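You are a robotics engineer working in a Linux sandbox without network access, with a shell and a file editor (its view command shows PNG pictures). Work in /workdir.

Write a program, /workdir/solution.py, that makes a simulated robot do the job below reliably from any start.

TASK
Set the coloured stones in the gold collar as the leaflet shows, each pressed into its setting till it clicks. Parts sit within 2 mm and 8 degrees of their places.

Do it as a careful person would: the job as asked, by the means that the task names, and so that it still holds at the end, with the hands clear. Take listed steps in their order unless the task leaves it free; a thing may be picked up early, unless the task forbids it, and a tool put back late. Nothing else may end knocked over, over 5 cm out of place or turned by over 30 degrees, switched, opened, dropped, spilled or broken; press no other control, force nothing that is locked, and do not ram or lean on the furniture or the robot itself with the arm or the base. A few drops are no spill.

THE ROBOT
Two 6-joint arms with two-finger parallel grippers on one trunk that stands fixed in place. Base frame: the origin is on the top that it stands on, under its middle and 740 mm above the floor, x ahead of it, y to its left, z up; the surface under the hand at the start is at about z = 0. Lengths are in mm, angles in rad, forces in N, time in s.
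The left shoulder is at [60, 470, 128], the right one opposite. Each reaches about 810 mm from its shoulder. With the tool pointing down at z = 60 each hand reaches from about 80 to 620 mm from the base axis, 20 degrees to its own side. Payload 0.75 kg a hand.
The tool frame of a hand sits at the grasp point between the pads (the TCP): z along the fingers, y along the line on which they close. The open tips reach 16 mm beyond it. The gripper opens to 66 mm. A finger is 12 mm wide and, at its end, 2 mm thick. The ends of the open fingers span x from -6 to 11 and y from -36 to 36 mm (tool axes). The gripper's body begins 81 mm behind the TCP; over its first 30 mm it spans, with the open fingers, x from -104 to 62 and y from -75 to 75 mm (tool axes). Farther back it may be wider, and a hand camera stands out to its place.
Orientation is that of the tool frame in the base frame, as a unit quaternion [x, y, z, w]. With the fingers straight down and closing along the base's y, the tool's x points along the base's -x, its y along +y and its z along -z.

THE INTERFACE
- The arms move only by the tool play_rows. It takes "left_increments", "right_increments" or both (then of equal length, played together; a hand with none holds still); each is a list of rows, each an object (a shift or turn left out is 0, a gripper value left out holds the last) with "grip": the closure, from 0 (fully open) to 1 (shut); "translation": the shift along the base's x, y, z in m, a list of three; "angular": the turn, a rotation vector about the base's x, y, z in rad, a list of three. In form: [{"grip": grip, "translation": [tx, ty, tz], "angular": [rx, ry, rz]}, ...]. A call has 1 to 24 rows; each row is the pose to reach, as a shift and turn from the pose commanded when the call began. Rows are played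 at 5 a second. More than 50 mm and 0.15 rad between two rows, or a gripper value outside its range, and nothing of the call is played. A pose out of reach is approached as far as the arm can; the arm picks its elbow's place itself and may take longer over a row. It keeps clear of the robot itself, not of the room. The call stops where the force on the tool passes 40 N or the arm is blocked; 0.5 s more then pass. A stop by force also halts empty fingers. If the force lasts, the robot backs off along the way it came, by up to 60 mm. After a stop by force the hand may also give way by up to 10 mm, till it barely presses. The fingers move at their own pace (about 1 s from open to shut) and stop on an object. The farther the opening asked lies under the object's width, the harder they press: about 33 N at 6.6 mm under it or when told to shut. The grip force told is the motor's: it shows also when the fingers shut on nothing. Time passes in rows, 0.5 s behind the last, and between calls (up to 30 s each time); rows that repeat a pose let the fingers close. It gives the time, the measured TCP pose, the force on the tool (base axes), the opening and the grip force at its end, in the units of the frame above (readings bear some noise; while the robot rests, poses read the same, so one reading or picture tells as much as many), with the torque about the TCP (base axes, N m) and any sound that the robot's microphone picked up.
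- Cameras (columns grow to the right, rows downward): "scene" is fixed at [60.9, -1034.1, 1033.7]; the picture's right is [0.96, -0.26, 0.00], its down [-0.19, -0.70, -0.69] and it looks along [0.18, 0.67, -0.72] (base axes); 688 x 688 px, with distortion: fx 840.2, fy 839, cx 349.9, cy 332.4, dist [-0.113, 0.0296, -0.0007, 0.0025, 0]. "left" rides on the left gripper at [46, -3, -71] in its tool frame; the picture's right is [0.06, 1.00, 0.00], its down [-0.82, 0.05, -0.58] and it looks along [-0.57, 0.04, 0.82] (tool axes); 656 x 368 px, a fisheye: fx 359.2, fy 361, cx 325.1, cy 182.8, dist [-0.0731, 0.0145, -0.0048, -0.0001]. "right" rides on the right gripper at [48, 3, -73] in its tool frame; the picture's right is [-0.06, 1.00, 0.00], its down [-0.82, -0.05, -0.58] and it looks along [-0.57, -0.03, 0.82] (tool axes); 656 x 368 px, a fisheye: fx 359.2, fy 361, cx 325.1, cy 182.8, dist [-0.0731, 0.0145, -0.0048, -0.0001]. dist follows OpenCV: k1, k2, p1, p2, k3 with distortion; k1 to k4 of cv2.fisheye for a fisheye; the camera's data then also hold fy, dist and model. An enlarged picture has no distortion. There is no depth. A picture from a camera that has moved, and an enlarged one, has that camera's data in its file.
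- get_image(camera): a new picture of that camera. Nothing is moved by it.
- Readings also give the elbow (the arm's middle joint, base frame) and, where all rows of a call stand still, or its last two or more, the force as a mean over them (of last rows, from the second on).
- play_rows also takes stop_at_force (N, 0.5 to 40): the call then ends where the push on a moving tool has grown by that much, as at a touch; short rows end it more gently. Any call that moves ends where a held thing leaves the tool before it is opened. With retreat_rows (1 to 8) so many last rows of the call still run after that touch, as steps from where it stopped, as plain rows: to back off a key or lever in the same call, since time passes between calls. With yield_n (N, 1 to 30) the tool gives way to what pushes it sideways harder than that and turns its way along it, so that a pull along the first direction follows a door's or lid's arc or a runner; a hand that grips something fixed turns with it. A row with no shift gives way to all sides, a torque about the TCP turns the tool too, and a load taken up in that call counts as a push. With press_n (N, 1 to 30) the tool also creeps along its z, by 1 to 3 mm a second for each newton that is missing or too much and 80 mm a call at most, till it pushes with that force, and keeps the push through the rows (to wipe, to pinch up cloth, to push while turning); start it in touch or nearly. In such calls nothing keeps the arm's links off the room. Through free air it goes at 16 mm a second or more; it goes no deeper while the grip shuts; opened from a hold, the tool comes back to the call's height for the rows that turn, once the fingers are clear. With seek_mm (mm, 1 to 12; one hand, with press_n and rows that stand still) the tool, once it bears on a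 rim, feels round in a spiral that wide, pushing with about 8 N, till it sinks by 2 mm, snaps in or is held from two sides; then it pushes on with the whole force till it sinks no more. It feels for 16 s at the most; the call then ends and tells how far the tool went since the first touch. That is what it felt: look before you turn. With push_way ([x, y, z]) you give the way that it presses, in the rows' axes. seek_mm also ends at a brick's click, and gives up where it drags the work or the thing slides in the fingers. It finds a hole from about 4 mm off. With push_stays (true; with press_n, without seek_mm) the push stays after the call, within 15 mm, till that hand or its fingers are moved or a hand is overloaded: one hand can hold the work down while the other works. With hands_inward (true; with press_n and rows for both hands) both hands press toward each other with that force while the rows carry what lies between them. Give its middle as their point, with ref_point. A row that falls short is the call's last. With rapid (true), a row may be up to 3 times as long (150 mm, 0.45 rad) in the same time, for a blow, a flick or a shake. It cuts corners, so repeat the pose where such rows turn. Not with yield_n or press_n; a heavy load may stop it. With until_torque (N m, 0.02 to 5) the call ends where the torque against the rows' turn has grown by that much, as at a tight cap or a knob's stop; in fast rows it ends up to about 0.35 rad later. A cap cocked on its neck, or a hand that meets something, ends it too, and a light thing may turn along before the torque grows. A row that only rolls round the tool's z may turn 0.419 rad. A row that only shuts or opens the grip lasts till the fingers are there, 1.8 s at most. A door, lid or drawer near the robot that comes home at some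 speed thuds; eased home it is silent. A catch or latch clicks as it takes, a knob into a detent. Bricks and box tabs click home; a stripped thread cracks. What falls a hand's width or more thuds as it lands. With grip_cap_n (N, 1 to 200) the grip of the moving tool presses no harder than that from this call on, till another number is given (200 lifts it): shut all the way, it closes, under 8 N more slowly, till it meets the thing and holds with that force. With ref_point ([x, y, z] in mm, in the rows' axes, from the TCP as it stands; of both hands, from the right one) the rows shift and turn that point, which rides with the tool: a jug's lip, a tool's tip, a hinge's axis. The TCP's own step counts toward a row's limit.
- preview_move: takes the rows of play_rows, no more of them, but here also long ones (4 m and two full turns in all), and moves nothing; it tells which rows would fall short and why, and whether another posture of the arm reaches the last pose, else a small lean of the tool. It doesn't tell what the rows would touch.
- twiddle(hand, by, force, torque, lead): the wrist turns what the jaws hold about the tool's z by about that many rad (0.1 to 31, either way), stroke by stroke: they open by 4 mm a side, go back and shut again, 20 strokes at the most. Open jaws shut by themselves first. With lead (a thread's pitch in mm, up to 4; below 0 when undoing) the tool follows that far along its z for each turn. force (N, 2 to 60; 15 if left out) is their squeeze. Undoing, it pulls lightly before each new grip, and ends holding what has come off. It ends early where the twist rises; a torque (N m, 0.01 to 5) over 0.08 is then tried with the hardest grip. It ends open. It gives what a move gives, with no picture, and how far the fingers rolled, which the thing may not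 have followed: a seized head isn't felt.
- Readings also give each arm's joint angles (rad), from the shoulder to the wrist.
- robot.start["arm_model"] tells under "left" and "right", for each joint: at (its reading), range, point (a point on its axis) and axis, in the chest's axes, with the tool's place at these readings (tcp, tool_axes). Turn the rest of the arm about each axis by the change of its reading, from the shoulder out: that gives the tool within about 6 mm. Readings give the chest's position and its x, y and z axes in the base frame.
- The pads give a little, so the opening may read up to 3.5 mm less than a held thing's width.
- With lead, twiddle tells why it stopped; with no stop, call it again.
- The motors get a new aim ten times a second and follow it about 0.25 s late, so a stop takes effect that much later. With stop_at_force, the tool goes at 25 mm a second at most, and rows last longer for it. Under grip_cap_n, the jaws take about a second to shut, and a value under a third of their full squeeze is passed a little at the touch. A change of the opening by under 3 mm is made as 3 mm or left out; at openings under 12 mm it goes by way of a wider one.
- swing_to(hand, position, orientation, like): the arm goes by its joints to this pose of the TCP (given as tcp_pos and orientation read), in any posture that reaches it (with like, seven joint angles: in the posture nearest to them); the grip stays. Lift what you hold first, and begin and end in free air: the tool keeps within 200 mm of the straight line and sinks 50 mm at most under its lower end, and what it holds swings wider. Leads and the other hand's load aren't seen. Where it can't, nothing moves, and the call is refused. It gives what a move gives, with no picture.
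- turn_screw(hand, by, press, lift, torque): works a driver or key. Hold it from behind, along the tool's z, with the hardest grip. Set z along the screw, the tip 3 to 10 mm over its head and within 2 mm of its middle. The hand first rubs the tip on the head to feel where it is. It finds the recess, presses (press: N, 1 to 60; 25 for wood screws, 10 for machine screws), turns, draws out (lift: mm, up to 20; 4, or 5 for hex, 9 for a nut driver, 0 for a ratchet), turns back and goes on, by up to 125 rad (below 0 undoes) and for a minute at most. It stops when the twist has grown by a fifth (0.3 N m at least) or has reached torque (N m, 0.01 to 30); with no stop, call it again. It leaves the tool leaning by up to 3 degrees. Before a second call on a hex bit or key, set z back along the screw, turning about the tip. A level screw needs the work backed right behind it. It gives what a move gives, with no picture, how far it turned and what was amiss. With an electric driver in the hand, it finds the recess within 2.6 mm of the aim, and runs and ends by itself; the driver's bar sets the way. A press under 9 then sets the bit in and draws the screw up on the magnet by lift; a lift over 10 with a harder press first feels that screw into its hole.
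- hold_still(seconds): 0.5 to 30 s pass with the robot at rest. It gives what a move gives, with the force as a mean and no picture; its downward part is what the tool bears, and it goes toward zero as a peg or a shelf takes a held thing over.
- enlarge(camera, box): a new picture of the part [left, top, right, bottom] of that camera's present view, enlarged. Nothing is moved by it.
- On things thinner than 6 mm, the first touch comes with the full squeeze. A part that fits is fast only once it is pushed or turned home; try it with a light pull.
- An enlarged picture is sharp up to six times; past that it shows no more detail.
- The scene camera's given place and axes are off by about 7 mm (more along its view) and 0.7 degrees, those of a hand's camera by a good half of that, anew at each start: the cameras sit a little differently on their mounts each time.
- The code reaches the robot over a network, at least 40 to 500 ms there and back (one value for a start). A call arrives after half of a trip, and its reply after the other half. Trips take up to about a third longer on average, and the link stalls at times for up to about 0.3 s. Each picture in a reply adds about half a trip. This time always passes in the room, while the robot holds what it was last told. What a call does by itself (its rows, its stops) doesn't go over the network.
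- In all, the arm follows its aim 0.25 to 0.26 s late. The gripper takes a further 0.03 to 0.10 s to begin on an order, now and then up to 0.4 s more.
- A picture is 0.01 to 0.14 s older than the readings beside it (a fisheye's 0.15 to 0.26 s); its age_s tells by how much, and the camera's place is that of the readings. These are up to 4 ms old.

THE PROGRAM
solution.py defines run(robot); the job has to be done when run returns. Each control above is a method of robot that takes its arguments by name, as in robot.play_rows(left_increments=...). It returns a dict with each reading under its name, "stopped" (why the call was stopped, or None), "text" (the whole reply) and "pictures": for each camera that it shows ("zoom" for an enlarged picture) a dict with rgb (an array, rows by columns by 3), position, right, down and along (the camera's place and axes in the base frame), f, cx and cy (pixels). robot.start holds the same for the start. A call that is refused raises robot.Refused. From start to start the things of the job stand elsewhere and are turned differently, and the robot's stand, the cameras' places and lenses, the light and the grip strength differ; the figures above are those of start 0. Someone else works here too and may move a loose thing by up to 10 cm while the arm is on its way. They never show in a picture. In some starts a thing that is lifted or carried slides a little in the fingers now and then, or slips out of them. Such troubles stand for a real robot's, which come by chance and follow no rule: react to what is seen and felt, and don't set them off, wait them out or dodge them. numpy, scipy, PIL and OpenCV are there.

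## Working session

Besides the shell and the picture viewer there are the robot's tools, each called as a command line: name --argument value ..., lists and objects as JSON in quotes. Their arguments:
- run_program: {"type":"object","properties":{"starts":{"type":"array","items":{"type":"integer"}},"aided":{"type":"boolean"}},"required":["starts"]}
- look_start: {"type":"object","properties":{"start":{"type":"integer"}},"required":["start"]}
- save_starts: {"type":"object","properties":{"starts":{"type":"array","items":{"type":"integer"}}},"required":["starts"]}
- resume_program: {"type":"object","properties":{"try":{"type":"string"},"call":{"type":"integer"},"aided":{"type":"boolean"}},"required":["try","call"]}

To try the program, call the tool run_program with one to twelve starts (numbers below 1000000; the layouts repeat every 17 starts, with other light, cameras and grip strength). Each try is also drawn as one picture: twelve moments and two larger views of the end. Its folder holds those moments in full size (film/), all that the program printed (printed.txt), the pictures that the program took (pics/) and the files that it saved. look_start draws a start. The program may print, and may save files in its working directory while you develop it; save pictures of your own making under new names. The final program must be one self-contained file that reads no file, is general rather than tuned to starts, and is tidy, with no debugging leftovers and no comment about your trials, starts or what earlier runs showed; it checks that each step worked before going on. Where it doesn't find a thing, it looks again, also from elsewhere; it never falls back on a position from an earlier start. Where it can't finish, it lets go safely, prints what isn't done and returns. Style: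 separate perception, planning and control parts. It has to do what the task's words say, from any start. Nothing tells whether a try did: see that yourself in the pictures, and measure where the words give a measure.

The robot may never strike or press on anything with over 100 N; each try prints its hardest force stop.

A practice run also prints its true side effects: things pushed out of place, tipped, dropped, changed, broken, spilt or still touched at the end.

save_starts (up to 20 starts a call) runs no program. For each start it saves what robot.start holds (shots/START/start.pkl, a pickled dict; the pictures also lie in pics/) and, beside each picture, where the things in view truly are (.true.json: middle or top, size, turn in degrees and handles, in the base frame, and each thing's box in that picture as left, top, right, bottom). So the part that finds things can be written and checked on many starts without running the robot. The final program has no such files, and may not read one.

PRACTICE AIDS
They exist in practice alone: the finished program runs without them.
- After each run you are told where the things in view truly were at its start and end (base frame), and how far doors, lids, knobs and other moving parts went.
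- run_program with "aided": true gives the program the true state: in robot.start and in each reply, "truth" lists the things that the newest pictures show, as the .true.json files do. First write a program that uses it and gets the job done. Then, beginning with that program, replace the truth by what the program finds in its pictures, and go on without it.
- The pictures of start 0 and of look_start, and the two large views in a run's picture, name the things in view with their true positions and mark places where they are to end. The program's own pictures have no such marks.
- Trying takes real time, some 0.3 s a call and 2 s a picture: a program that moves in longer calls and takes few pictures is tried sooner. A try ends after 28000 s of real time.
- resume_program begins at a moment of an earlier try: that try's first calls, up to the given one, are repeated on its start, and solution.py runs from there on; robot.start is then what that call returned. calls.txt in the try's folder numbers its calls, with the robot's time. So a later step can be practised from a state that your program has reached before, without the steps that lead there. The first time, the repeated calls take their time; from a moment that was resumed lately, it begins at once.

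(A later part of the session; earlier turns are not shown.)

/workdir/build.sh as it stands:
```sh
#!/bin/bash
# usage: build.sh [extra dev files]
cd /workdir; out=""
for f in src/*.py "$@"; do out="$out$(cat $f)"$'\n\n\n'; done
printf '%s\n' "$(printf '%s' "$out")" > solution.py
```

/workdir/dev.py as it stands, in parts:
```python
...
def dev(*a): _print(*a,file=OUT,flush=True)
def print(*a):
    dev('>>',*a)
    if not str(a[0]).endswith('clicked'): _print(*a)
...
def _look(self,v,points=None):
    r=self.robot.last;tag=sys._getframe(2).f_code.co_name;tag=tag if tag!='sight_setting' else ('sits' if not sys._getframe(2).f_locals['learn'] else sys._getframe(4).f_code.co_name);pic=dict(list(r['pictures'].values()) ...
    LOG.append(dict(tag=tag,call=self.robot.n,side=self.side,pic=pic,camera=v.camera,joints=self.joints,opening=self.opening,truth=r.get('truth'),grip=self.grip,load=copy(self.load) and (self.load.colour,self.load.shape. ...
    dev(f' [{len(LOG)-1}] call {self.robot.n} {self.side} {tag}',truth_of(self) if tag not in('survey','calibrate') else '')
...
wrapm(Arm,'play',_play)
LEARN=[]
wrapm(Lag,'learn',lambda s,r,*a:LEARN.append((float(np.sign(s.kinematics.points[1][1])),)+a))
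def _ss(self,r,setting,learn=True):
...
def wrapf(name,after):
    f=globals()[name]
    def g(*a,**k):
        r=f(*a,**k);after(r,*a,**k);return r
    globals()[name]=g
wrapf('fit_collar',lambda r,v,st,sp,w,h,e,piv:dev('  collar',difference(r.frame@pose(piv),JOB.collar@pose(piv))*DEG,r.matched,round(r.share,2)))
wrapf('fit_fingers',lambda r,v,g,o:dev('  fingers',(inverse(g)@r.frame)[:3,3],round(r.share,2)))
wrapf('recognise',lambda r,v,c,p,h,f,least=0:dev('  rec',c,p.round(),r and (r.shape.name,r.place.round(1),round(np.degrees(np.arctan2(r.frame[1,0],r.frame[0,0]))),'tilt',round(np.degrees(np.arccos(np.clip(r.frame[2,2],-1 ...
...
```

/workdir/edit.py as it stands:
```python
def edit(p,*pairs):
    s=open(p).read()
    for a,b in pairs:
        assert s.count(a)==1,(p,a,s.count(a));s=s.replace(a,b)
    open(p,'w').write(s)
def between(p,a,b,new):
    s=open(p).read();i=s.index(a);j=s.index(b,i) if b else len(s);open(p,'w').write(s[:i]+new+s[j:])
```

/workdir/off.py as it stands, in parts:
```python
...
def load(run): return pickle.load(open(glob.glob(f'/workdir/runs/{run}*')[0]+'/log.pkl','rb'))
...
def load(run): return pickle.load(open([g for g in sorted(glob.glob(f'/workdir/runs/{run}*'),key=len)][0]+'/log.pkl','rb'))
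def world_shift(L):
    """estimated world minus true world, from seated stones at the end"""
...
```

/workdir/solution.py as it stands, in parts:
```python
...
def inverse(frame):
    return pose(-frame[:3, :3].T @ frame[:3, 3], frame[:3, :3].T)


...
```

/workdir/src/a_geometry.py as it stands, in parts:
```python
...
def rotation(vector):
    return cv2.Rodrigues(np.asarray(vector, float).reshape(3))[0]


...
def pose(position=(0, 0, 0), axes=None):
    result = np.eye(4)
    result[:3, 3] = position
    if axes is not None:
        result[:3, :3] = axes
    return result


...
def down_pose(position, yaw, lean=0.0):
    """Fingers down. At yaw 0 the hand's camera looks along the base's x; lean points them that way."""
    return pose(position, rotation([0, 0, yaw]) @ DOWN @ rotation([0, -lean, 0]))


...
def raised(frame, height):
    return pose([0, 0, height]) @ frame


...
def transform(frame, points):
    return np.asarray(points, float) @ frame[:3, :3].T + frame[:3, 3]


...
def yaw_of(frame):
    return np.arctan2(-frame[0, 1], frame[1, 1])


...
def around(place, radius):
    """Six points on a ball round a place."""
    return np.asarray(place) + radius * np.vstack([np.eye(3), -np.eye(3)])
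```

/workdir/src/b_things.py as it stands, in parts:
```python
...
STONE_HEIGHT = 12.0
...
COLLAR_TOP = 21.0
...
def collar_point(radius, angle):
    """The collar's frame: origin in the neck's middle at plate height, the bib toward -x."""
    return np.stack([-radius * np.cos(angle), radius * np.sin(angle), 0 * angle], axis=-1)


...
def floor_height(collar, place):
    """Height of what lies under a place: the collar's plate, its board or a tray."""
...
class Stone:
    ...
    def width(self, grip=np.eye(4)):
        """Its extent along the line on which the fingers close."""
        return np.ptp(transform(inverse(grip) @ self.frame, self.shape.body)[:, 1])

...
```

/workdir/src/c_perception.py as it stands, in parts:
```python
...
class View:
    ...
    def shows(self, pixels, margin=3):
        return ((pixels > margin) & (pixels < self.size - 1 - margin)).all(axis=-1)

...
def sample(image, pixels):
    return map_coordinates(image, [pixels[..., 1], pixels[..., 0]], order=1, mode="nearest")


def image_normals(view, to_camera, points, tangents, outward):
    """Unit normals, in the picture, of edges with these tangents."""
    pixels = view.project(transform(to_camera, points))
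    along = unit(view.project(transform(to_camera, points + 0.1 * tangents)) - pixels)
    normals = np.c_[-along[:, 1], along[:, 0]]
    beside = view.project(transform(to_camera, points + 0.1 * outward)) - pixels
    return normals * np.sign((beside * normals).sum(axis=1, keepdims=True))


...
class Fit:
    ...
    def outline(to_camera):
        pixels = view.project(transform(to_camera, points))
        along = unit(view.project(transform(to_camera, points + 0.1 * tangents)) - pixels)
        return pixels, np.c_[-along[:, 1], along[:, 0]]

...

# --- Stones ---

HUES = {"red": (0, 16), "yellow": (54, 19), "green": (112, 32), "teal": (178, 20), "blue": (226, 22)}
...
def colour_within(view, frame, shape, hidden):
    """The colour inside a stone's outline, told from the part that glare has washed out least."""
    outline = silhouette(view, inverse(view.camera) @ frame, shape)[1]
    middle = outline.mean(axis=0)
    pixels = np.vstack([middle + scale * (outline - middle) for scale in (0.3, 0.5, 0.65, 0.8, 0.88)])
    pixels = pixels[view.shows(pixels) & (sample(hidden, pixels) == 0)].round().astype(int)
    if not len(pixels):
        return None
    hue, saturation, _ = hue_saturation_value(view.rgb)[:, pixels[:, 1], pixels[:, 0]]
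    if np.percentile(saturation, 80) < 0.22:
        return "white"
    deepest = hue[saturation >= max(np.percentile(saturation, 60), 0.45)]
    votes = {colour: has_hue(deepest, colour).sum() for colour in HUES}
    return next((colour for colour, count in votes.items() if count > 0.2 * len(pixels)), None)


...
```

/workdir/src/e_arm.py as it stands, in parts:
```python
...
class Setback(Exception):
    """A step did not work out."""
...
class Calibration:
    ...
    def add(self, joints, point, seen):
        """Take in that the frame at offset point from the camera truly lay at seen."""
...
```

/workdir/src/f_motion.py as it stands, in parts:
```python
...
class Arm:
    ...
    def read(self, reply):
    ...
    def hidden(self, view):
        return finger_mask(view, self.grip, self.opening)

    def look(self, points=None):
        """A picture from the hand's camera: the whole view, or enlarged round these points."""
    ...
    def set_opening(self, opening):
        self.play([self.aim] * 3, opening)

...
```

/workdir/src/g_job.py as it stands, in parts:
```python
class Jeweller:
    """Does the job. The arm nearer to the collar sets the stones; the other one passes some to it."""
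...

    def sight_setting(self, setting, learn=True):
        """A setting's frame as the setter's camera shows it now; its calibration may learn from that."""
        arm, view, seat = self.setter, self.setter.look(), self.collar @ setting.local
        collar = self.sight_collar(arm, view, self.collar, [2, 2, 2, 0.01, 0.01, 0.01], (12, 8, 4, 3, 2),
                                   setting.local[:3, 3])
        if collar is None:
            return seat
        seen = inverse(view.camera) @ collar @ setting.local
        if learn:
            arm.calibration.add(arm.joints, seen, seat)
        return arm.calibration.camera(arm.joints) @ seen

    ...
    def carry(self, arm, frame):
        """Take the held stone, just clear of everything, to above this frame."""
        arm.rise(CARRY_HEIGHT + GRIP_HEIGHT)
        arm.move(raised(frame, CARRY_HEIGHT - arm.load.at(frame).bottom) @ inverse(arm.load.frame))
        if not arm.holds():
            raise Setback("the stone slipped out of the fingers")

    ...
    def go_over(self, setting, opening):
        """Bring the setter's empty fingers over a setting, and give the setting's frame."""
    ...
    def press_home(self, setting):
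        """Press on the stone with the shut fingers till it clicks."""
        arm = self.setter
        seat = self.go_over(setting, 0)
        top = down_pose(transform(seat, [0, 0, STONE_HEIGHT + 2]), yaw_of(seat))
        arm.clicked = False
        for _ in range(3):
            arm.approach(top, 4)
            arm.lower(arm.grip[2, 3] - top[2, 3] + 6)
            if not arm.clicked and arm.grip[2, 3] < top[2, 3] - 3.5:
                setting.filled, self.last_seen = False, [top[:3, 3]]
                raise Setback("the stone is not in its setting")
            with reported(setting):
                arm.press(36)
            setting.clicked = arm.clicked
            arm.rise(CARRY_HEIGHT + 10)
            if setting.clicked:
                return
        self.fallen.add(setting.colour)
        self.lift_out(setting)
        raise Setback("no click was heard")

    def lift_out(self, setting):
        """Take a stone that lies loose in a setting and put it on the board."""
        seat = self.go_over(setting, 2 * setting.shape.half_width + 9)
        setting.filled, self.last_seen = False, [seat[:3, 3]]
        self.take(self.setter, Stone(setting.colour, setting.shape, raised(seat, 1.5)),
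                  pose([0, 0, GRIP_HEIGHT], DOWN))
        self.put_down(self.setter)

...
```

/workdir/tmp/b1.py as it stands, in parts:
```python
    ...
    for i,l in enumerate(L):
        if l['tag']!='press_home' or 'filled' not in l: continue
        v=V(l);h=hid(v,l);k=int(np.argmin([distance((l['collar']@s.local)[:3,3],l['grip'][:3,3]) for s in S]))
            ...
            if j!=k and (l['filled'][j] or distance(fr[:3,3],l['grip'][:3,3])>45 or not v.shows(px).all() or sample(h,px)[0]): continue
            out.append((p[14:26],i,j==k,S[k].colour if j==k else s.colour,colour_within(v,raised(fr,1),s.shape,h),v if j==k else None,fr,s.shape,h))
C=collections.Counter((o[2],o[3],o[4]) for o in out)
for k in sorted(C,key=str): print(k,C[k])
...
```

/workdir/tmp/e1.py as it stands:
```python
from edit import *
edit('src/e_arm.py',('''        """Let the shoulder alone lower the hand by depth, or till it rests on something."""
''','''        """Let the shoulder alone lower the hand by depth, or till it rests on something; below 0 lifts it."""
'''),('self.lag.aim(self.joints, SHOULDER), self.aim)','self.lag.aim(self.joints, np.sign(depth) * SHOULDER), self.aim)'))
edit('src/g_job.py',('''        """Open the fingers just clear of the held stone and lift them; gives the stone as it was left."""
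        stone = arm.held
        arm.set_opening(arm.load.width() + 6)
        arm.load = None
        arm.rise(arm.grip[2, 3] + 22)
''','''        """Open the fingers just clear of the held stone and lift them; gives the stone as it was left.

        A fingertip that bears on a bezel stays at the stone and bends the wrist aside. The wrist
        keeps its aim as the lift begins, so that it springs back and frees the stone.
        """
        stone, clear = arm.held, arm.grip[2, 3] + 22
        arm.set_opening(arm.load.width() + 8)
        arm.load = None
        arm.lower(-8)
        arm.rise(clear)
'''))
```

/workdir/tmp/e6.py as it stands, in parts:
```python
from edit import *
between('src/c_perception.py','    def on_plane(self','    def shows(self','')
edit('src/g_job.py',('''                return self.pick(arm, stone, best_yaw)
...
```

```bash
cd /workdir; grep -n "below 0 lifts\|np.sign(depth)" src/e_arm.py; grep -n -A14 "def let_go" src/g_job.py; diff <(cat bak/solution_A.py) solution.py | head -60; ls tmp/b1.py; python3 - <<'E'
import pickle,collections,glob
for p in ['runs/030_start1/log.pkl','runs/023_start103/log.pkl']:
    L=pickle.load(open('/workdir/'+p,'rb'))[0];print(collections.Counter(l['tag'] for l in L),L[0].keys())
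E
```

```text
267:    def let_go(self, arm):
268-        """Open the fingers just clear of the held stone and lift them; gives the stone as it was left."""
269-        stone = arm.held
270-        arm.set_opening(arm.load.width() + 6)
271-        arm.load = None
272-        arm.rise(arm.grip[2, 3] + 22)
273-        return stone
274-
275-    def put_down(self, arm):
276-        """Set the held stone down on the board, and give it as it lies there."""
277-        taken = [stone.place for stone in self.stones]
278-        for _ in range(3):
279-            frame = plan_rest(arm, self.collar, taken)
280-            self.carry(arm, frame)
281-            arm.move(raised(frame, 5) @ inverse(arm.load.frame))
tmp/b1.py
Counter({'calibrate': 6, 'sight_stone': 6, 'survey': 4, 'insert': 4, 'measure_load': 2, 'sits': 2, 'go_over': 2, 'bench_views': 1}) dict_keys(['tag', 'call', 'side', 'pic', 'camera', 'joints', 'opening', 'truth', 'grip', 'load', 'collar', 'filled'])
Counter({'sight_stone': 40, 'insert': 26, 'survey': 13, 'measure_load': 13, 'sits': 13, 'go_over': 13, 'calibrate': 6}) dict_keys(['tag', 'call', 'side', 'pic', 'camera', 'joints', 'opening', 'truth', 'grip', 'load', 'collar', 'filled'])
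```

```bash
cd /workdir; sed -i "s#src/e_arm.py#src/f_motion.py#" tmp/e1.py; PYTHONPATH=. python3 tmp/e1.py; ./build.sh; diff bak/solution_A.py solution.py; sed -i "s/l\['tag'\]!='press_home'/l['tag'] not in('press_home','go_over') or l['opening']>3/" tmp/b1.py; time python3 tmp/b1.py
```

```text
1165c1165
<         """Let the shoulder alone lower the hand by depth, or till it rests on something."""
---
>         """Let the shoulder alone lower the hand by depth, or till it rests on something; below 0 lifts it."""
1167c1167
<         aim = np.where(SHOULDER, self.lag.aim(self.joints, SHOULDER), self.aim)
---
>         aim = np.where(SHOULDER, self.lag.aim(self.joints, np.sign(depth) * SHOULDER), self.aim)
1452,1454c1452,1458
<         """Open the fingers just clear of the held stone and lift them; gives the stone as it was left."""
<         stone = arm.held
<         arm.set_opening(arm.load.width() + 6)
---
>         """Open the fingers just clear of the held stone and lift them; gives the stone as it was left.
> 
>         A fingertip that bears on a bezel stays at the stone and bends the wrist aside. The wrist
>         keeps its aim as the lift begins, so that it springs back and frees the stone.
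>         """
>         stone, clear = arm.held, arm.grip[2, 3] + 22
>         arm.set_opening(arm.load.width() + 8)
1456c1460,1461
<         arm.rise(arm.grip[2, 3] + 22)
---
>         arm.lower(-8)
>         arm.rise(clear)
(False, 'blue', 'yellow') 107
(False, 'blue', None) 11
(False, 'green', 'yellow') 55
(False, 'green', None) 14
(False, 'red', 'green') 1
(False, 'red', 'white') 4
(False, 'red', 'yellow') 213
(False, 'red', None) 41
(False, 'teal', 'green') 1
(False, 'teal', 'white') 2
(False, 'teal', 'yellow') 139
(False, 'teal', None) 38
(False, 'yellow', 'yellow') 51
(False, 'yellow', None) 9
(True, 'blue', 'blue') 60
(True, 'green', 'green') 58
(True, 'red', 'red') 91
(True, 'teal', 'teal') 54
(True, 'white', 'white') 58
(True, 'white', None) 8
(True, 'yellow', 'yellow') 59
[('023_start547', 18, 'white', None), ('023_start658', 18, 'white', None), ('023_start880', 18, 'white', None), ('027_start325', 18, 'white', None), ('027_start547', 18, 'white', None), ('027_start658', 22, 'white', None), ('028_start658', 18, 'white', None), ('029_start547', 18, 'white', None)]
real	0m26.295s
user	0m20.218s
sys	0m4.591s
```

```bash
cd /workdir; cat >> tmp/b1.py <<'E'
E
python3 - <<'E'
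s=open('/workdir/tmp/b1.py').read()
s=s.replace("colour_within(v,raised(fr,1),s.shape,h)","bare(v,fr,s.shape,h)").replace("out=[]","""out=[]
def bare(view,frame,shape,hidden):
    def tone(points):
        pixels=view.pixels(transform(frame,points));rgb=view.rgb[tuple(pixels[view.shows(pixels)&(sample(hidden,pixels)==0)].round().astype(int).T[::-1])]+10
        return np.median(rgb/rgb.sum(axis=1,keepdims=True),axis=0)
    a=tone(np.vstack([np.c_[k*shape.outline(24),np.full(24,6)] for k in(.2,.4,.6)]));b=tone(np.c_[shape.outline(48,5),np.zeros(48)])
    return np.linalg.norm(a-b),a-b
""")
s=s[:s.index('C=collections')]+"""
for pos in(1,0):
  for c in ['white','green','yellow','red','blue','teal']:
    d=np.array([o[4][0] for o in out if o[2]==pos and o[3]==c]);e=np.array([o[4][1] for o in out if o[2]==pos and o[3]==c])
    if len(d): print(pos,c,len(d),np.isnan(d).sum(),np.nanpercentile(d,[0,2,10,50,90,98,100])*100,np.nanmedian(e,0)*100)
"""
open('/workdir/tmp/b2.py','w').write(s)
E
python3 tmp/b2.py 2>&1 | grep -v Warn
```

```text
1 white 66 0 [17.1  17.15 17.31 18.13 18.96 19.97 20.43] [-11.24  -2.67  13.85]
1 green 58 0 [18.73 18.84 19.27 21.2  23.81 24.62 25.12] [-15.98  13.77   2.69]
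1 yellow 59 0 [ 8.67  9.64 10.74 12.33 13.68 14.7  16.25] [ 6.34  3.49 -9.96]
1 red 91 0 [21.76 22.61 23.84 28.57 32.53 33.59 35.37] [ 21.3  -18.85  -2.67]
1 blue 60 0 [37.52 38.24 40.67 43.35 45.92 47.5  47.6 ] [-25.16  -8.69  34.22]
1 teal 54 0 [32.18 34.1  35.71 38.03 41.25 42.41 42.71] [-29.4    6.29  23.17]
0 green 69 0 [0.08 0.09 0.16 0.53 2.77 3.98 4.17] [-0.34  0.08  0.27]
0 yellow 60 0 [0.05 0.06 0.13 0.3  1.27 1.57 3.73] [ 0.1  -0.07 -0.06]
0 red 259 0 [ 0.03  0.06  0.15  0.72 10.36 13.69 19.61] [-0.35  0.02  0.24]
0 blue 118 0 [ 0.12  0.17  0.36  2.72 11.6  15.82 18.38] [-1.95 -0.05  1.44]
0 teal 180 0 [ 0.02  0.09  0.19  1.5  11.88 15.68 17.57] [-0.66 -0.    0.49]
```

```bash
cd /workdir; cat > tmp/e2.py <<'E'
from edit import *
edit('src/c_perception.py',('''# --- Stones ---
''','''def looks_empty(view, seat, shape, hidden):
    """Whether what shows inside a setting has the same tone as the gold round it."""
    inside = np.vstack([np.c_[scale * shape.outline(24), np.full(24, STONE_HEIGHT / 2)] for scale in (0.2, 0.4, 0.6)])
    tones = []
    for points in (inside, np.c_[shape.outline(48, 5), np.zeros(48)]):
        columns, rows = open_pixels(view, view.pixels(transform(seat, points)), hidden).T
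        if len(rows) < 10:
            return False
        rgb = view.rgb[rows, columns] + 10
        tones.append(np.median(rgb / rgb.sum(axis=1, keepdims=True), axis=0))
    return np.linalg.norm(tones[0] - tones[1]) < 0.06


# --- Stones ---
'''),('''def image_normals(''','''def open_pixels(view, pixels, hidden):
    """Of these pixels the ones that lie in the picture and are not hidden, as whole numbers."""
    return pixels[view.shows(pixels) & (sample(hidden, pixels) == 0)].round().astype(int)


def image_normals('''),('''    pixels = pixels[view.shows(pixels) & (sample(hidden, pixels) == 0)].round().astype(int)
    if not len(pixels):
''','''    pixels = open_pixels(view, pixels, hidden)
    if not len(pixels):
'''))
edit('src/g_job.py',('''    def sight_setting(self, setting, learn=True):
        """A setting's frame as the setter's camera shows it now; its calibration may learn from that."""
        arm, view, seat = self.setter, self.setter.look(), self.collar @ setting.local
''','''    def sight_setting(self, setting, learn=True):
        """A setting's frame as the setter's camera shows it now; its calibration may learn from that."""
        arm, view, seat = self.setter, self.setter.look(), self.collar @ setting.local
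'''),('''        seat = self.go_over(setting, 0)
        top = down_pose(transform(seat, [0, 0, STONE_HEIGHT + 2]), yaw_of(seat))
        arm.clicked = False
        for _ in range(3):
''','''        seat = self.go_over(setting, 0)
        top = down_pose(transform(seat, [0, 0, STONE_HEIGHT + 2]), yaw_of(seat))
        view = arm.look(around(seat[:3, 3], 25))
        if looks_empty(view, seat, setting.shape, arm.hidden(view)):
            self.lose(setting)
        arm.clicked = False
        for _ in range(3):
'''),('''                setting.filled, self.last_seen = False, [top[:3, 3]]
                raise Setback("the stone is not in its setting")
''','''                self.lose(setting)
'''),('''    def lift_out(self, setting):''','''    def lose(self, setting):
        """Take in that a stone has left its setting, so that it is sought there."""
        setting.filled, self.last_seen = False, [(self.collar @ setting.local)[:3, 3]]
        self.fallen.add(setting.colour)
        raise Setback("the stone is not in its setting")

    def lift_out(self, setting):'''))
E
cp -r src bak/src_11; PYTHONPATH=. python3 tmp/e2.py; ./build.sh
cat > slip2.py <<'E'
# experiment: let stones fall on the collar
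RNG=None;DROPPED=[]
_insert=Jeweller.insert
def insert(self,setting):
    global RNG
    arm=self.setter
    if RNG is None: RNG=np.random.default_rng(int(abs(self.robot.start['right_tcp_pos'][0])*10)+7)
    if setting not in DROPPED and RNG.random()<0.75:
        DROPPED.append(setting);w=arm.load.width();name=str(arm.load)
        seat=self.collar@setting.local
        p=transform(self.collar,collar_point(RNG.uniform(64,112),np.float64(np.clip(setting.angle+RNG.uniform(-.4,.4),-1.2,1.2))))
        self.carry(arm,pose(p,seat[:3,:3]@rotation([0,0,RNG.uniform(-.5,.5)])))
        arm.set_opening(w+8);arm.set_opening(0)
        print('INJECTED DROP',name,p.round())
        raise Setback('dropped')
    return _insert(self,setting)
Jeweller.insert=insert
E
cat > tmp/c0.py <<'E'
exec(open('/workdir/off.py').read())
for p in sorted(glob.glob('/workdir/runs/02[789]*/log.pkl')):
    L=pickle.load(open(p,'rb'))[0]
    try: sh=world_shift(L)
    except Exception: continue
    seen=set()
    for i,l in enumerate(L):
        if l['tag'] not in('survey','sight_stone'): continue
        for t in l['truth'] or []:
            c=np.array(t['centre'])+sh
            if t['name'].endswith('stone') and floor_height(l['collar'],c)==COLLAR_TOP and (t['centre'][2]!=27 or t['tilt']>2): seen.add((t['name'],tuple(t['centre']),t['tilt']))
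    print(p[14:26],seen)
E
python3 tmp/c0.py 2>&1 | grep -v -i warn
```

```text
027_start325 set()
027_start547 set()
027_start658 set()
027_start9/l {('green square stone', (240.0, -71.0, 29.0), 90), ('green square stone', (239.0, -71.0, 29.0), 90), ('green square stone', (239.0, -69.0, 29.0), 90), ('green square stone', (240.0, -70.0, 29.0), 90), ('green square stone', (239.0, -70.0, 29.0), 90)}
028_start10/ set()
028_start325 set()
028_start547 set()
028_start6/l set()
028_start658 {('green square stone', (234.0, -117.0, 30.0), 94), ('green square stone', (233.0, -116.0, 30.0), 90), ('green square stone', (230.0, -115.0, 29.0), 90), ('green square stone', (234.0, -117.0, 30.0), 90), ('green square stone', (233.0, -117.0, 30.0), 90), ('green square stone', (232.0, -115.0, 29.0), 90), ('green square stone', (233.0, -116.0, 29.0), 91), ('yellow round stone', (243.0, -99.0, 26.0), 146), ('green square stone', (234.0, -116.0, 30.0), 83), ('green square stone', (232.0, -116.0, 29.0), 90)}
028_start9/l set()
029_start10/ {('white round stone', (284.0, -138.0, 28.0), 0)}
029_start12/ set()
029_start325 set()
029_start547 set()
```

```bash
cd /workdir; python3 - <<'E'
from edit import *
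edit('dev.py',("tag if tag!='sight_setting' else","tag if tag!='sight_setting' else"),)
edit('dev.py',("LEARN=[]\n","""_lg=Jeweller.let_go
def let_go(self,arm):
    g=arm.grip;so=arm.set_opening;lo=arm.lower;R=[]
    arm.set_opening=lambda o:(so(o),R.append((inverse(g)@arm.grip)[:3,3]));arm.lower=lambda d:(lo(d),R.append((inverse(g)@arm.grip)[:3,3]))
    try: return _lg(self,arm)
    finally:
        del arm.set_opening,arm.lower;dev('  LETGO',sys._getframe(1).f_code.co_name,arm.side,*R,(inverse(g)@arm.grip)[:3,3])
Jeweller.let_go=let_go
wrapf('looks_empty',lambda r,*a:dev('  empty?',r))
LEARN=[]
"""))
E
./build.sh dev.py slip2.py; python3 -c "import ast;ast.parse(open('/workdir/solution.py').read())"
```

```text
(no output)
```

run_program --starts '[2001,2005]' --aided true

```text
start 2001: the program crashed; ended at 0 s after 0 calls; force stops 0; side effects: none; picture: runs/036_start2001/film.png
truly, at the start (base frame, mm): white round stone middle [308.0, -383.0, 10.0], turned -79.0 degrees; green square stone middle [135.0, 100.0, 10.0], turned 105.0 degrees; yellow round stone middle [191.0, 115.0, 10.0], turned 43.0 degrees; red square stone middle [338.0, -421.0, 10.0], turned -45.0 degrees; yellow round stone middle [250.0, -386.0, 10.0], turned -9.0 degrees; green square stone middle [156.0, 25.0, 10.0], turned 101.0 degrees; white round stone middle [312.0, -461.0, 10.0], turned 74.0 degrees; blue oval stone middle [212.0, 40.0, 10.0], turned 77.0 degrees; teal oval stone middle [228.0, 85.0, 10.0], turned -4.0 degrees; red oval stone middle [173.0, 70.0, 10.0], turned 14.0 degrees; red oval stone middle [224.0, -426.0, 10.0], turned 34.0 degrees; teal oval stone middle [118.0, 55.0, 10.0], turned -64.0 degrees; blue oval stone middle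 [254.0, -464.0, 10.0], turned 12.0 degrees; leaflet middle [554.0, 560.0, 133.0], turned -90.0 degrees; white ladybird earring middle [409.0, 347.0, 5.0], turned -48.0 degrees; red ladybird earring middle [344.0, 346.0, 5.0], turned -132.0 degrees
truly, at the end (base frame, mm): white round stone middle [308.0, -383.0, 10.0], turned -79.0 degrees; green square stone middle [135.0, 100.0, 10.0], turned 105.0 degrees; yellow round stone middle [191.0, 115.0, 10.0], turned 43.0 degrees; red square stone middle [338.0, -421.0, 10.0], turned -45.0 degrees; yellow round stone middle [250.0, -386.0, 10.0], turned -9.0 degrees; green square stone middle [156.0, 25.0, 10.0], turned 101.0 degrees; white round stone middle [312.0, -461.0, 10.0], turned 74.0 degrees; blue oval stone middle [212.0, 40.0, 10.0], turned 77.0 degrees; teal oval stone middle [228.0, 85.0, 10.0], turned -4.0 degrees; red oval stone middle [173.0, 70.0, 10.0], turned 14.0 degrees; red oval stone middle [224.0, -426.0, 10.0], turned 34.0 degrees; teal oval stone middle [118.0, 55.0, 10.0], turned -64.0 degrees; blue oval stone middle [254.0, -464.0, 10.0], turned 12.0 degrees; leaflet middle [554.0, 560.0, 133.0], turned -90.0 degrees; white ladybird earring middle [409.0, 347.0, 5.0], turned -48.0 degrees; red ladybird earring middle [344.0, 346.0, 5.0], turned -132.0 degrees
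Traceback (most recent call last):
  File "solution.py", line 1656, in <module>
    wrapf('looks_empty',lambda r,*a:dev('  empty?',r))
    ^^^^^
NameError: name 'wrapf' is not defined. Did you mean: 'wrap'?

start 2005: the program crashed; ended at 0 s after 0 calls; force stops 0; side effects: none; picture: runs/036_start2005/film.png
truly, at the start (base frame, mm): white round stone middle [281.0, -303.0, 10.0], turned -81.0 degrees; green square stone middle [202.0, 249.0, 10.0], turned 91.0 degrees; yellow round stone middle [260.0, 251.0, 10.0], turned 29.0 degrees; red square stone middle [309.0, -342.0, 10.0], turned -48.0 degrees; yellow round stone middle [223.0, -303.0, 10.0], turned -12.0 degrees; green square stone middle [204.0, 171.0, 10.0], turned 87.0 degrees; white round stone middle [281.0, -381.0, 10.0], turned 72.0 degrees; blue oval stone middle [262.0, 173.0, 10.0], turned 63.0 degrees; teal oval stone middle [289.0, 212.0, 10.0], turned -18.0 degrees; red oval stone middle [232.0, 211.0, 10.0], turned 0.0 degrees; red oval stone middle [195.0, -342.0, 10.0], turned 32.0 degrees; teal oval stone middle [175.0, 209.0, 10.0], turned -78.0 degrees; blue oval stone middle [223.0, -381.0, 10.0], turned 10.0 degrees; white ladybird earring middle [409.0, 447.0, 5.0], turned -48.0 degrees; red ladybird earring middle [344.0, 446.0, 5.0], turned -132.0 degrees; green ladybird earring middle [412.0, 373.0, 5.0], turned -109.0 degrees
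truly, at the end (base frame, mm): white round stone middle [281.0, -303.0, 10.0], turned -81.0 degrees; green square stone middle [202.0, 249.0, 10.0], turned 91.0 degrees; yellow round stone middle [260.0, 251.0, 10.0], turned 29.0 degrees; red square stone middle [309.0, -342.0, 10.0], turned -48.0 degrees; yellow round stone middle [223.0, -303.0, 10.0], turned -12.0 degrees; green square stone middle [204.0, 171.0, 10.0], turned 87.0 degrees; white round stone middle [281.0, -381.0, 10.0], turned 72.0 degrees; blue oval stone middle [262.0, 173.0, 10.0], turned 63.0 degrees; teal oval stone middle [289.0, 212.0, 10.0], turned -18.0 degrees; red oval stone middle [232.0, 211.0, 10.0], turned 0.0 degrees; red oval stone middle [195.0, -342.0, 10.0], turned 32.0 degrees; teal oval stone middle [175.0, 209.0, 10.0], turned -78.0 degrees; blue oval stone middle [223.0, -381.0, 10.0], turned 10.0 degrees; white ladybird earring middle [409.0, 447.0, 5.0], turned -48.0 degrees; red ladybird earring middle [344.0, 446.0, 5.0], turned -132.0 degrees; green ladybird earring middle [412.0, 373.0, 5.0], turned -109.0 degrees
Traceback (most recent call last):
  File "solution.py", line 1656, in <module>
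    wrapf('looks_empty',lambda r,*a:dev('  empty?',r))
    ^^^^^
NameError: name 'wrapf' is not defined. Did you mean: 'wrap'?
```

```bash
cd /workdir; python3 - <<'E'
from edit import *
edit('dev.py',("wrapf('looks_empty',lambda r,*a:dev('  empty?',r))\n",""),("wrapf('fit_fingers'","wrapf('looks_empty',lambda r,*a:dev('  empty?',r))\nwrapf('fit_fingers'"))
E
./build.sh dev.py slip2.py; cd tmp && python3 -c "import runpy;print(runpy.run_path('/workdir/solution.py')['run'])"
```

```text
<function run at 0x7ff9b76a5940>
```

run_program --starts '[2001,2005]' --aided true

```text
start 2001: the program ran to its end; ended at 3292 s after 1807 calls; force stops 0; side effects: none; picture: runs/037_start2001/film.png
truly, at the start (base frame, mm): white round stone middle [308.0, -383.0, 10.0], turned -79.0 degrees; green square stone middle [135.0, 100.0, 10.0], turned 105.0 degrees; yellow round stone middle [191.0, 115.0, 10.0], turned 43.0 degrees; red square stone middle [338.0, -421.0, 10.0], turned -45.0 degrees; yellow round stone middle [250.0, -386.0, 10.0], turned -9.0 degrees; green square stone middle [156.0, 25.0, 10.0], turned 101.0 degrees; white round stone middle [312.0, -461.0, 10.0], turned 74.0 degrees; blue oval stone middle [212.0, 40.0, 10.0], turned 77.0 degrees; teal oval stone middle [228.0, 85.0, 10.0], turned -4.0 degrees; red oval stone middle [173.0, 70.0, 10.0], turned 14.0 degrees; red oval stone middle [224.0, -426.0, 10.0], turned 34.0 degrees; teal oval stone middle [118.0, 55.0, 10.0], turned -64.0 degrees; blue oval stone middle [254.0, -464.0, 10.0], turned 12.0 degrees; leaflet middle [554.0, 560.0, 133.0], turned -90.0 degrees; white ladybird earring middle [409.0, 347.0, 5.0], turned -48.0 degrees; red ladybird earring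 middle [344.0, 346.0, 5.0], turned -132.0 degrees
truly, at the end (base frame, mm): white round stone middle [284.0, -239.0, 27.0], turned -83.0 degrees; green square stone middle [261.0, -118.0, 27.0], turned 136.0 degrees; yellow round stone middle [245.0, -198.0, 27.0], turned -57.0 degrees; red square stone middle [240.0, -170.0, 27.0], turned 179.0 degrees; yellow round stone middle [196.0, -207.0, 25.0], turned 68.0 degrees; green square stone middle [261.0, -222.0, 27.0], turned 43.0 degrees; white round stone middle [284.0, -102.0, 27.0], turned 35.0 degrees; blue oval stone middle [255.0, -255.0, 27.0], turned 141.0 degrees; teal oval stone middle [228.0, -113.0, 27.0], turned 58.0 degrees; red oval stone middle [213.0, -190.0, 27.0], turned 101.0 degrees; red oval stone middle [213.0, -150.0, 27.0], turned 80.0 degrees; teal oval stone middle [228.0, -227.0, 27.0], turned -56.0 degrees; blue oval stone middle [255.0, -85.0, 27.0], turned -144.0 degrees; stone tray middle [281.0, -424.0, 6.0], turned -88.0 degrees; drying card middle [275.0, 560.0, 6.0], turned -90.0 degrees; red ladybird earring middle [271.0, 349.0, 5.0], turned -129.0 degrees
INJECTED DROP white round stone [ 259. -213.   21.]
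white round stone at -66 degrees: dropped
white round stone at +66 degrees: the stone is not where it was
INJECTED DROP white round stone [232. -96.  21.]
white round stone at +66 degrees: dropped
white round stone at +66 degrees: the fingers did not close on the stone
lifting the hand: the right arm was stopped: stopped in row 4 (right hand): the held thing left the tool; the commanded pose is now the measured one
INJECTED DROP green square stone [ 238. -202.   21.]
green square stone at -44 degrees: dropped
INJECTED DROP green square stone [227. -78.  21.]
green square stone at +44 degrees: dropped
yellow round stone at -22 degrees: the stone is not where it was
INJECTED DROP yellow round stone [ 192. -175.   21.]
yellow round stone at -22 degrees: dropped
yellow round stone at +22 degrees: no such stone was found
yellow round stone at +22 degrees: no such stone was found
yellow round stone at +22 degrees: no such stone was found
yellow round stone at +22 degrees: no such stone was found
yellow round stone at +22 degrees: no such stone was found
yellow round stone at +22 degrees: no such stone was found
yellow round stone at +22 degrees: no such stone was found
yellow round stone at +22 degrees: no such stone was found
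INJECTED DROP blue oval stone [233. -73.  21.]
blue oval stone at +55 degrees: dropped
INJECTED DROP teal oval stone [ 213. -104.   21.]
teal oval stone at +33 degrees: dropped
teal oval stone at +33 degrees: the fingers did not get down beside the stone
teal oval stone at +33 degrees: the fingers did not get down beside the stone
teal oval stone at +33 degrees: the fingers did not get down beside the stone
teal oval stone at +33 degrees: the fingers did not get down beside the stone
teal oval stone at +33 degrees: the fingers did not get down beside the stone
INJECTED DROP red oval stone [ 204. -125.   21.]
red oval stone at +11 degrees: dropped
Not done: yellow round stone at +22 degrees

start 2005: the program ran to its end; ended at 6780 s after 4021 calls; force stops 0; side effects: none; picture: runs/037_start2005/film.png
truly, at the start (base frame, mm): white round stone middle [281.0, -303.0, 10.0], turned -81.0 degrees; green square stone middle [202.0, 249.0, 10.0], turned 91.0 degrees; yellow round stone middle [260.0, 251.0, 10.0], turned 29.0 degrees; red square stone middle [309.0, -342.0, 10.0], turned -48.0 degrees; yellow round stone middle [223.0, -303.0, 10.0], turned -12.0 degrees; green square stone middle [204.0, 171.0, 10.0], turned 87.0 degrees; white round stone middle [281.0, -381.0, 10.0], turned 72.0 degrees; blue oval stone middle [262.0, 173.0, 10.0], turned 63.0 degrees; teal oval stone middle [289.0, 212.0, 10.0], turned -18.0 degrees; red oval stone middle [232.0, 211.0, 10.0], turned 0.0 degrees; red oval stone middle [195.0, -342.0, 10.0], turned 32.0 degrees; teal oval stone middle [175.0, 209.0, 10.0], turned -78.0 degrees; blue oval stone middle [223.0, -381.0, 10.0], turned 10.0 degrees; white ladybird earring middle [409.0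, 447.0, 5.0], turned -48.0 degrees; red ladybird earring middle [344.0, 446.0, 5.0], turned -132.0 degrees; green ladybird earring middle [412.0, 373.0, 5.0], turned -109.0 degrees
truly, at the end (base frame, mm): white round stone middle [284.0, -139.0, 27.0], turned -17.0 degrees; green square stone middle [203.0, 39.0, 26.0], turned -33.0 degrees; yellow round stone middle [245.0, -42.0, 27.0], turned 85.0 degrees; red square stone middle [240.0, -70.0, 27.0], turned -89.0 degrees; yellow round stone middle [245.0, -98.0, 27.0], turned -12.0 degrees; green square stone middle [261.0, -122.0, 27.0], turned 44.0 degrees; white round stone middle [284.0, -1.0, 27.0], turned 72.0 degrees; blue oval stone middle [255.0, 15.0, 27.0], turned 30.0 degrees; teal oval stone middle [228.0, -13.0, 27.0], turned -123.0 degrees; red oval stone middle [213.0, -90.0, 27.0], turned -78.0 degrees; red oval stone middle [166.0, -72.0, 9.0], turned 112.0 degrees; teal oval stone middle [228.0, -127.0, 27.0], turned -56.0 degrees; blue oval stone middle [255.0, -155.0, 27.0], turned -35.0 degrees; red ladybird earring middle [344.0, 446.0, 5.0], turned -132.0 degrees; red ladybird earring middle [271.0, 449.0, 5.0], turned -129.0 degrees; white ladybird earring middle [338.0, 379.0, 5.0], turned -102.0 degrees
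ow round stone [245. -49.  21.]
yellow round stone at +22 degrees: dropped
INJECTED DROP blue oval stone [ 248. -151.   21.]
blue oval stone at -55 degrees: dropped
blue oval stone at -55 degrees: the fingers did not close on the stone
blue oval stone at -55 degrees: a stone already lay in the setting
blue oval stone at +55 degrees: the stone is not where it was
INJECTED DROP blue oval stone [237.  14.  21.]
blue oval stone at +55 degrees: dropped
INJECTED DROP teal oval stone [ 242. -106.   21.]
teal oval stone at -33 degrees: dropped
teal oval stone at -33 degrees: the stone could not be taken upright
teal oval stone at -33 degrees: the stone could not be taken upright
teal oval stone at -33 degrees: the stone could not be taken upright
teal oval stone at -33 degrees: the stone could not be taken upright
teal oval stone at +33 degrees: the stone could not be taken upright
teal oval stone at +33 degrees: the stone could not be taken upright
teal oval stone at +33 degrees: the stone could not be taken upright
teal oval stone at +33 degrees: the stone could not be taken upright
teal oval stone at +33 degrees: the stone could not be taken upright
teal oval stone at +33 degrees: the stone could not be taken upright
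teal oval stone at +33 degrees: the stone could not be taken upright
INJECTED DROP red oval stone [216. -88.  21.]
red oval stone at -11 degrees: dropped
red oval stone at -11 degrees: the fingers did not get down beside the stone
red oval stone at -11 degrees: the stone could not be taken upright
red oval stone at -11 degrees: the stone could not be taken upright
red oval stone at -11 degrees: the stone could not be taken upright
red oval stone at -11 degrees: the stone could not be taken upright
red oval stone at -11 degrees: a stone already lay in the setting
INJECTED DROP red oval stone [206. -79.  21.]
red oval stone at +11 degrees: dropped
red oval stone at +11 degrees: the fingers did not get down beside the stone
red oval stone at +11 degrees: the fingers did not get down beside the stone
red oval stone at +11 degrees: the fingers did not get down beside the stone
red oval stone at +11 degrees: the fingers did not get down beside the stone
red oval stone at +11 degrees: the fingers did not get down beside the stone
red oval stone at +11 degrees: the fingers did not get down beside the stone
red oval stone at +11 degrees: the fingers did not get down beside the stone
Not done: green square stone at +44 degrees; red oval stone at +11 degrees
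```

```bash
cd /workdir; cat runs/037_start2005/printed.txt | head -40 | uniq -c; grep -h "LETGO insert" runs/037_start*/dev.txt | head -30; grep -h "empty?" runs/037_start*/dev.txt | sort | uniq -c; tail -qn1 runs/037_start*/dev.txt
```

```text
      1 INJECTED DROP white round stone [ 275. -167.   21.]
      1 white round stone at -66 degrees: dropped
      1 white round stone at -66 degrees: the stone could not be taken upright
      1 INJECTED DROP green square stone [ 234. -106.   21.]
      1 green square stone at -44 degrees: dropped
      1 green square stone at -44 degrees: the fingers did not get down beside the stone
      1 INJECTED DROP green square stone [222. -16.  21.]
      1 green square stone at +44 degrees: dropped
      1 green square stone at +44 degrees: no click was heard
      6 green square stone at +44 degrees: the stone could not be taken upright
      1 INJECTED DROP yellow round stone [245. -49.  21.]
      1 yellow round stone at +22 degrees: dropped
      1 INJECTED DROP blue oval stone [ 248. -151.   21.]
      1 blue oval stone at -55 degrees: dropped
      1 blue oval stone at -55 degrees: the fingers did not close on the stone
      1 blue oval stone at -55 degrees: a stone already lay in the setting
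      1 blue oval stone at +55 degrees: the stone is not where it was
      1 INJECTED DROP blue oval stone [237.  14.  21.]
      1 blue oval stone at +55 degrees: dropped
      1 INJECTED DROP teal oval stone [ 242. -106.   21.]
      1 teal oval stone at -33 degrees: dropped
      4 teal oval stone at -33 degrees: the stone could not be taken upright
      7 teal oval stone at +33 degrees: the stone could not be taken upright
      1 INJECTED DROP red oval stone [216. -88.  21.]
      1 red oval stone at -11 degrees: dropped
      1 red oval stone at -11 degrees: the fingers did not get down beside the stone
  LETGO insert right [1.31 0.79 1.98] [-1.27  0.22 -6.67] [ -1.51   1.13 -22.68]
  LETGO insert right [ 0.12 -3.1   0.83] [ 1.2  -0.48 -6.43] [  1.53   0.11 -23.19]
  LETGO insert right [-0.45 -4.26  0.3 ] [-2.25 -0.15 -8.02] [ -2.45   0.2  -22.87]
  LETGO insert right [ 0.64 -3.07 -0.22] [ 0.84 -0.36 -9.04] [ -0.3   -0.49 -21.73]
  LETGO insert right [-0.01 -0.13  2.69] [-1.12  1.35 -4.05] [ -0.92   3.26 -21.01]
  LETGO insert right [ 0.2  -2.59  1.62] [-0.85  0.06 -6.22] [ -1.12   0.35 -22.46]
  LETGO insert right [-0.28 -3.17  0.28] [-1.9  -0.21 -7.01] [ -0.32  -0.28 -21.57]
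  LETGO insert right [-0.2  -1.88  1.66] [ 0.29 -0.33 -6.46] [  0.49   0.71 -22.84]
  LETGO insert right [ 0.74 -0.39  3.42] [-0.1   1.02 -3.9 ] [  0.98   1.64 -21.63]
  LETGO insert right [-0.07 -3.23  1.47] [-0.27 -0.43 -5.33] [ -0.28   0.27 -21.9 ]
  LETGO insert right [-0.04 -3.56  0.41] [-0.66  0.6  -6.81] [ -1.44   0.79 -21.48]
  LETGO insert right [-0.12 -3.23  0.04] [-0.97  0.31 -8.63] [ -0.24  -0.41 -21.58]
  LETGO insert right [-0.74  2.72  0.99] [-1.36 -0.41 -7.92] [  0.22  -0.17 -21.41]
  LETGO insert right [ 0.28 -2.3   1.98] [ 0.76 -1.21 -2.55] [ -2.08  -1.51 -18.81]
  LETGO insert right [-0.4  -0.06  0.8 ] [-1.19 -0.26 -7.34] [ -1.87   0.96 -21.55]
  LETGO insert right [ 0.35 -0.97  3.18] [ 0.69 -0.3  -4.78] [  0.99   0.5  -19.92]
  LETGO insert right [0.24 0.12 1.9 ] [-0.8   0.42 -6.13] [ -0.42  -0.31 -20.76]
  LETGO insert right [ 0.43 -1.42  1.37] [ 0.27 -0.82 -5.34] [  0.11   0.08 -21.32]
  LETGO insert right [ 0.12 -1.09  0.98] [ 0.03  0.92 -7.01] [ -0.02   2.07 -22.18]
  LETGO insert right [-0.57  2.98  1.16] [-2.51  0.31 -8.42] [ -1.2    1.06 -22.31]
  LETGO insert right [-0.1  -1.27  3.68] [-0.   -0.45 -2.74] [  0.05  -1.28 -21.39]
  LETGO insert right [-0.14  0.21  1.32] [-0.9   0.78 -6.84] [ -1.58   2.29 -23.36]
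  LETGO insert right [ 0.24 -2.25  2.28] [ 0.17  0.51 -5.01] [ -0.91  -1.22 -21.83]
  LETGO insert right [-0.49 -1.91  0.38] [-1.43  0.28 -8.32] [ -1.83   1.27 -22.47]
     24   empty? False
real 3403 cpu 864
real 6175 cpu 971
```

```bash
cd /workdir; grep -E "^>>|sight_stone|  rec |lowered.*take|picked|LETGO put" runs/037_start2005/dev.txt | awk '/INJECTED DROP teal/{f=1} f' | cut -c1-170 | head -70
```

```text
>> INJECTED DROP teal oval stone [ 242. -106.   21.]
>> teal oval stone at -33 degrees: dropped
  rec teal [ 235. -137.   27.] ('oval', array([ 232.1, -135.8,   29.6]), 147, 'tilt', 144, np.float64(0.63))
 [233] call 1941 right sight_stone ('teal oval stone', [235.0, -143.0, 28.0], -137.0, 14)
  rec teal [ 236. -135.   27.] ('oval', array([ 235.6, -134.4,   26.3]), 136, 'tilt', 151, np.float64(0.64))
  lowered 6.0 [ -1.31 -15.87   4.  ] 2.9 take
  picked teal oval stone [ 0.48 -2.92 -6.9 ] 16.6 call 1947
  LETGO put_down right [-2.63 -0.73  3.6 ] [ 3.05  0.81 -3.63] [ 13.49   0.96 -19.91]
 [234] call 1958 right sight_stone ('teal oval stone', [188.0, 8.0, 24.0], -142.0, 0)
  rec teal [187.  14.  24.] ('oval', array([186.6,  14.6,  20.7]), 128, 'tilt', 180, np.float64(0.28))
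  lowered 8.0 [-45.56  -2.03   2.7 ] 6.9 take
  lowered 7.7 [-45.32  -1.12   3.09] 7.6 take
  lowered 10.3 [-44.68  -2.09   1.58] 10.3 take
  lowered 10.1 [-46.79  -3.66  -1.93] 4.5 take
  picked teal oval stone [-2.4  -0.   -7.67] 20.2 call 1975
  LETGO put_down right [-1.33 -0.63  2.17] [ 2.43 -0.15 -4.1 ] [ 12.01  -1.36 -17.35]
 [235] call 1987 right sight_stone ('teal oval stone', [184.0, 5.0, 24.0], -141.0, 0)
  rec teal [184.  13.  24.] ('oval', array([182.5,  10.7,  20.6]), 130, 'tilt', 180, np.float64(0.23))
  lowered 8.3 [-46.18  -8.44  -1.86] 3.9 take
  picked teal oval stone [-0.02  0.   -7.44] 16.6 call 1996
  LETGO put_down right [-1.41 -0.38  2.41] [ 3.45  1.26 -4.42] [ 11.99   1.77 -19.07]
 [236] call 2008 right sight_stone ('teal oval stone', [190.0, 5.0, 24.0], -142.0, 0)
  rec teal [189.  11.  24.] ('oval', array([188.8,  11.5,  20.6]), 129, 'tilt', 180, np.float64(0.23))
  lowered 6.5 [-42.47  -3.66  -1.84] 4.1 take
  picked teal oval stone [-0.98 -0.   -7.45] 20.2 call 2014
  LETGO put_down right [1.88 1.84 0.82] [-3.7   0.82 -3.84] [-18.94   1.21 -15.82]
 [237] call 2025 right sight_stone ('teal oval stone', [191.0, 12.0, 24.0], -75.0, 0)
  rec teal [190.  18.  24.] ('oval', array([189.9,  18.5,  20.5]), 17, 'tilt', 180, np.float64(0.21))
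  lowered 7.4 [-44.33   2.9   -0.18] 2.9 take
  lowered 8.7 [-44.74   3.02  -0.07] 3.9 take
  lowered 6.8 [-44.55   2.13  -1.81] 1.0 take
  picked teal oval stone [-0.63 -0.   -7.29] 16.6 call 2036
  LETGO put_down right [ 2.46 -0.17  1.65] [-6.3   0.44 -5.32] [-17.49   0.89 -17.25]
>> teal oval stone at -33 degrees: the stone could not be taken upright
 [238] call 2048 right sight_stone ('teal oval stone', [193.0, 7.0, 24.0], -25.0, 0)
  rec teal [191.  13.  24.] ('oval', array([191.5,  13.3,  20.5]), 66, 'tilt', 180, np.float64(0.22))
  lowered 9.0 [-41.94   0.04   3.11] 3.0 take
  lowered 7.8 [-41.66  -1.02   2.46] 3.3 take
  picked teal oval stone [ 0.67 -0.   -4.07] 23.6 call 2057
  LETGO put_down right [3.73 0.24 2.38] [-6.96  0.33 -4.55] [-15.76  -0.56 -15.94]
 [239] call 2068 right sight_stone ('teal oval stone', [184.0, -1.0, 27.0], 146.0, 90)
  rec teal [184.   6.  24.] ('oval', array([182.2,   4.7,  26.7]), -31, 'tilt', 89, np.float64(0.33))
  lowered 8.7 [-43.47 -13.67   2.7 ] 3.0 take
  picked teal oval stone [-0.58  6.   -3.23] 10.3 call 2074
  LETGO put_down right [ 0.11 -0.88  3.69] [-0.35  0.62 -5.47] [ -1.14  -1.   -22.28]
 [240] call 2086 right sight_stone ('teal oval stone', [190.0, 5.0, 27.0], 148.0, 90)
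  rec teal [190.  13.  24.] ('oval', array([188.8,  11.3,  26.5]), -30, 'tilt', 90, np.float64(0.32))
  lowered 8.5 [-40.63  -3.81   4.16] 1.8 take
  picked teal oval stone [ 0.46  6.   -1.4 ] 10.3 call 2094
  LETGO put_down right [-0.35 -1.43  5.04] [-0.15  0.53 -2.51] [  0.61   2.01 -21.95]
 [241] call 2106 right sight_stone ('teal oval stone', [189.0, 5.0, 27.0], 149.0, 90)
  rec teal [189.  13.  24.] ('oval', array([187.1,  11.3,  26.2]), -28, 'tilt', 90, np.float64(0.34))
  lowered 9.5 [-43.13  -4.71   6.22] 2.4 take
  lowered 10.1 [-43.32  -5.73   3.36] 2.4 take
  picked teal oval stone [-0.87  6.   -2.23] 10.3 call 2115
  LETGO put_down right [-0.53  0.06  0.9 ] [-0.8   0.81 -6.78] [ -0.8    1.41 -21.92]
 [242] call 2127 right sight_stone ('teal oval stone', [188.0, 4.0, 27.0], 150.0, 90)
  rec teal [188.  11.  24.] ('oval', array([187. ,   9.5,  25.8]), -27, 'tilt', 90, np.float64(0.36))
  lowered 7.4 [-42.43  -5.88   3.87] 3.2 take
  picked teal oval stone [-0.62  6.   -1.19] 10.3 call 2134
  LETGO put_down right [-0.12 -1.12  2.88] [ 0.86  0.08 -4.79] [  1.04  -0.09 -20.8 ]
>> teal oval stone at -33 degrees: the stone could not be taken upright
 [243] call 2146 right sight_stone ('teal oval stone', [190.0, 5.0, 27.0], 152.0, 90)
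  rec teal [190.  13.  24.] ('oval', array([188.7,  11.5,  26.3]), -26, 'tilt', 90, np.float64(0.34))
  lowered 8.0 [-41.72  -2.74   5.13] 3.4 take
  picked teal oval stone [-0.36  6.   -0.46] 10.3 call 2152
  LETGO put_down right [ 0.46 -0.47  3.42] [ 0.28  0.97 -3.51] [  0.66   1.6  -22.16]
 [244] call 2164 right sight_stone ('teal oval stone', [189.0, 5.0, 27.0], 153.0, 90)
  rec teal [189.  13.  24.] ('oval', array([187.6,  10.9,  26.5]), -25, 'tilt', 90, np.float64(0.33))
  lowered 7.1 [-42.26  -4.2    4.85] 1.7 take
```

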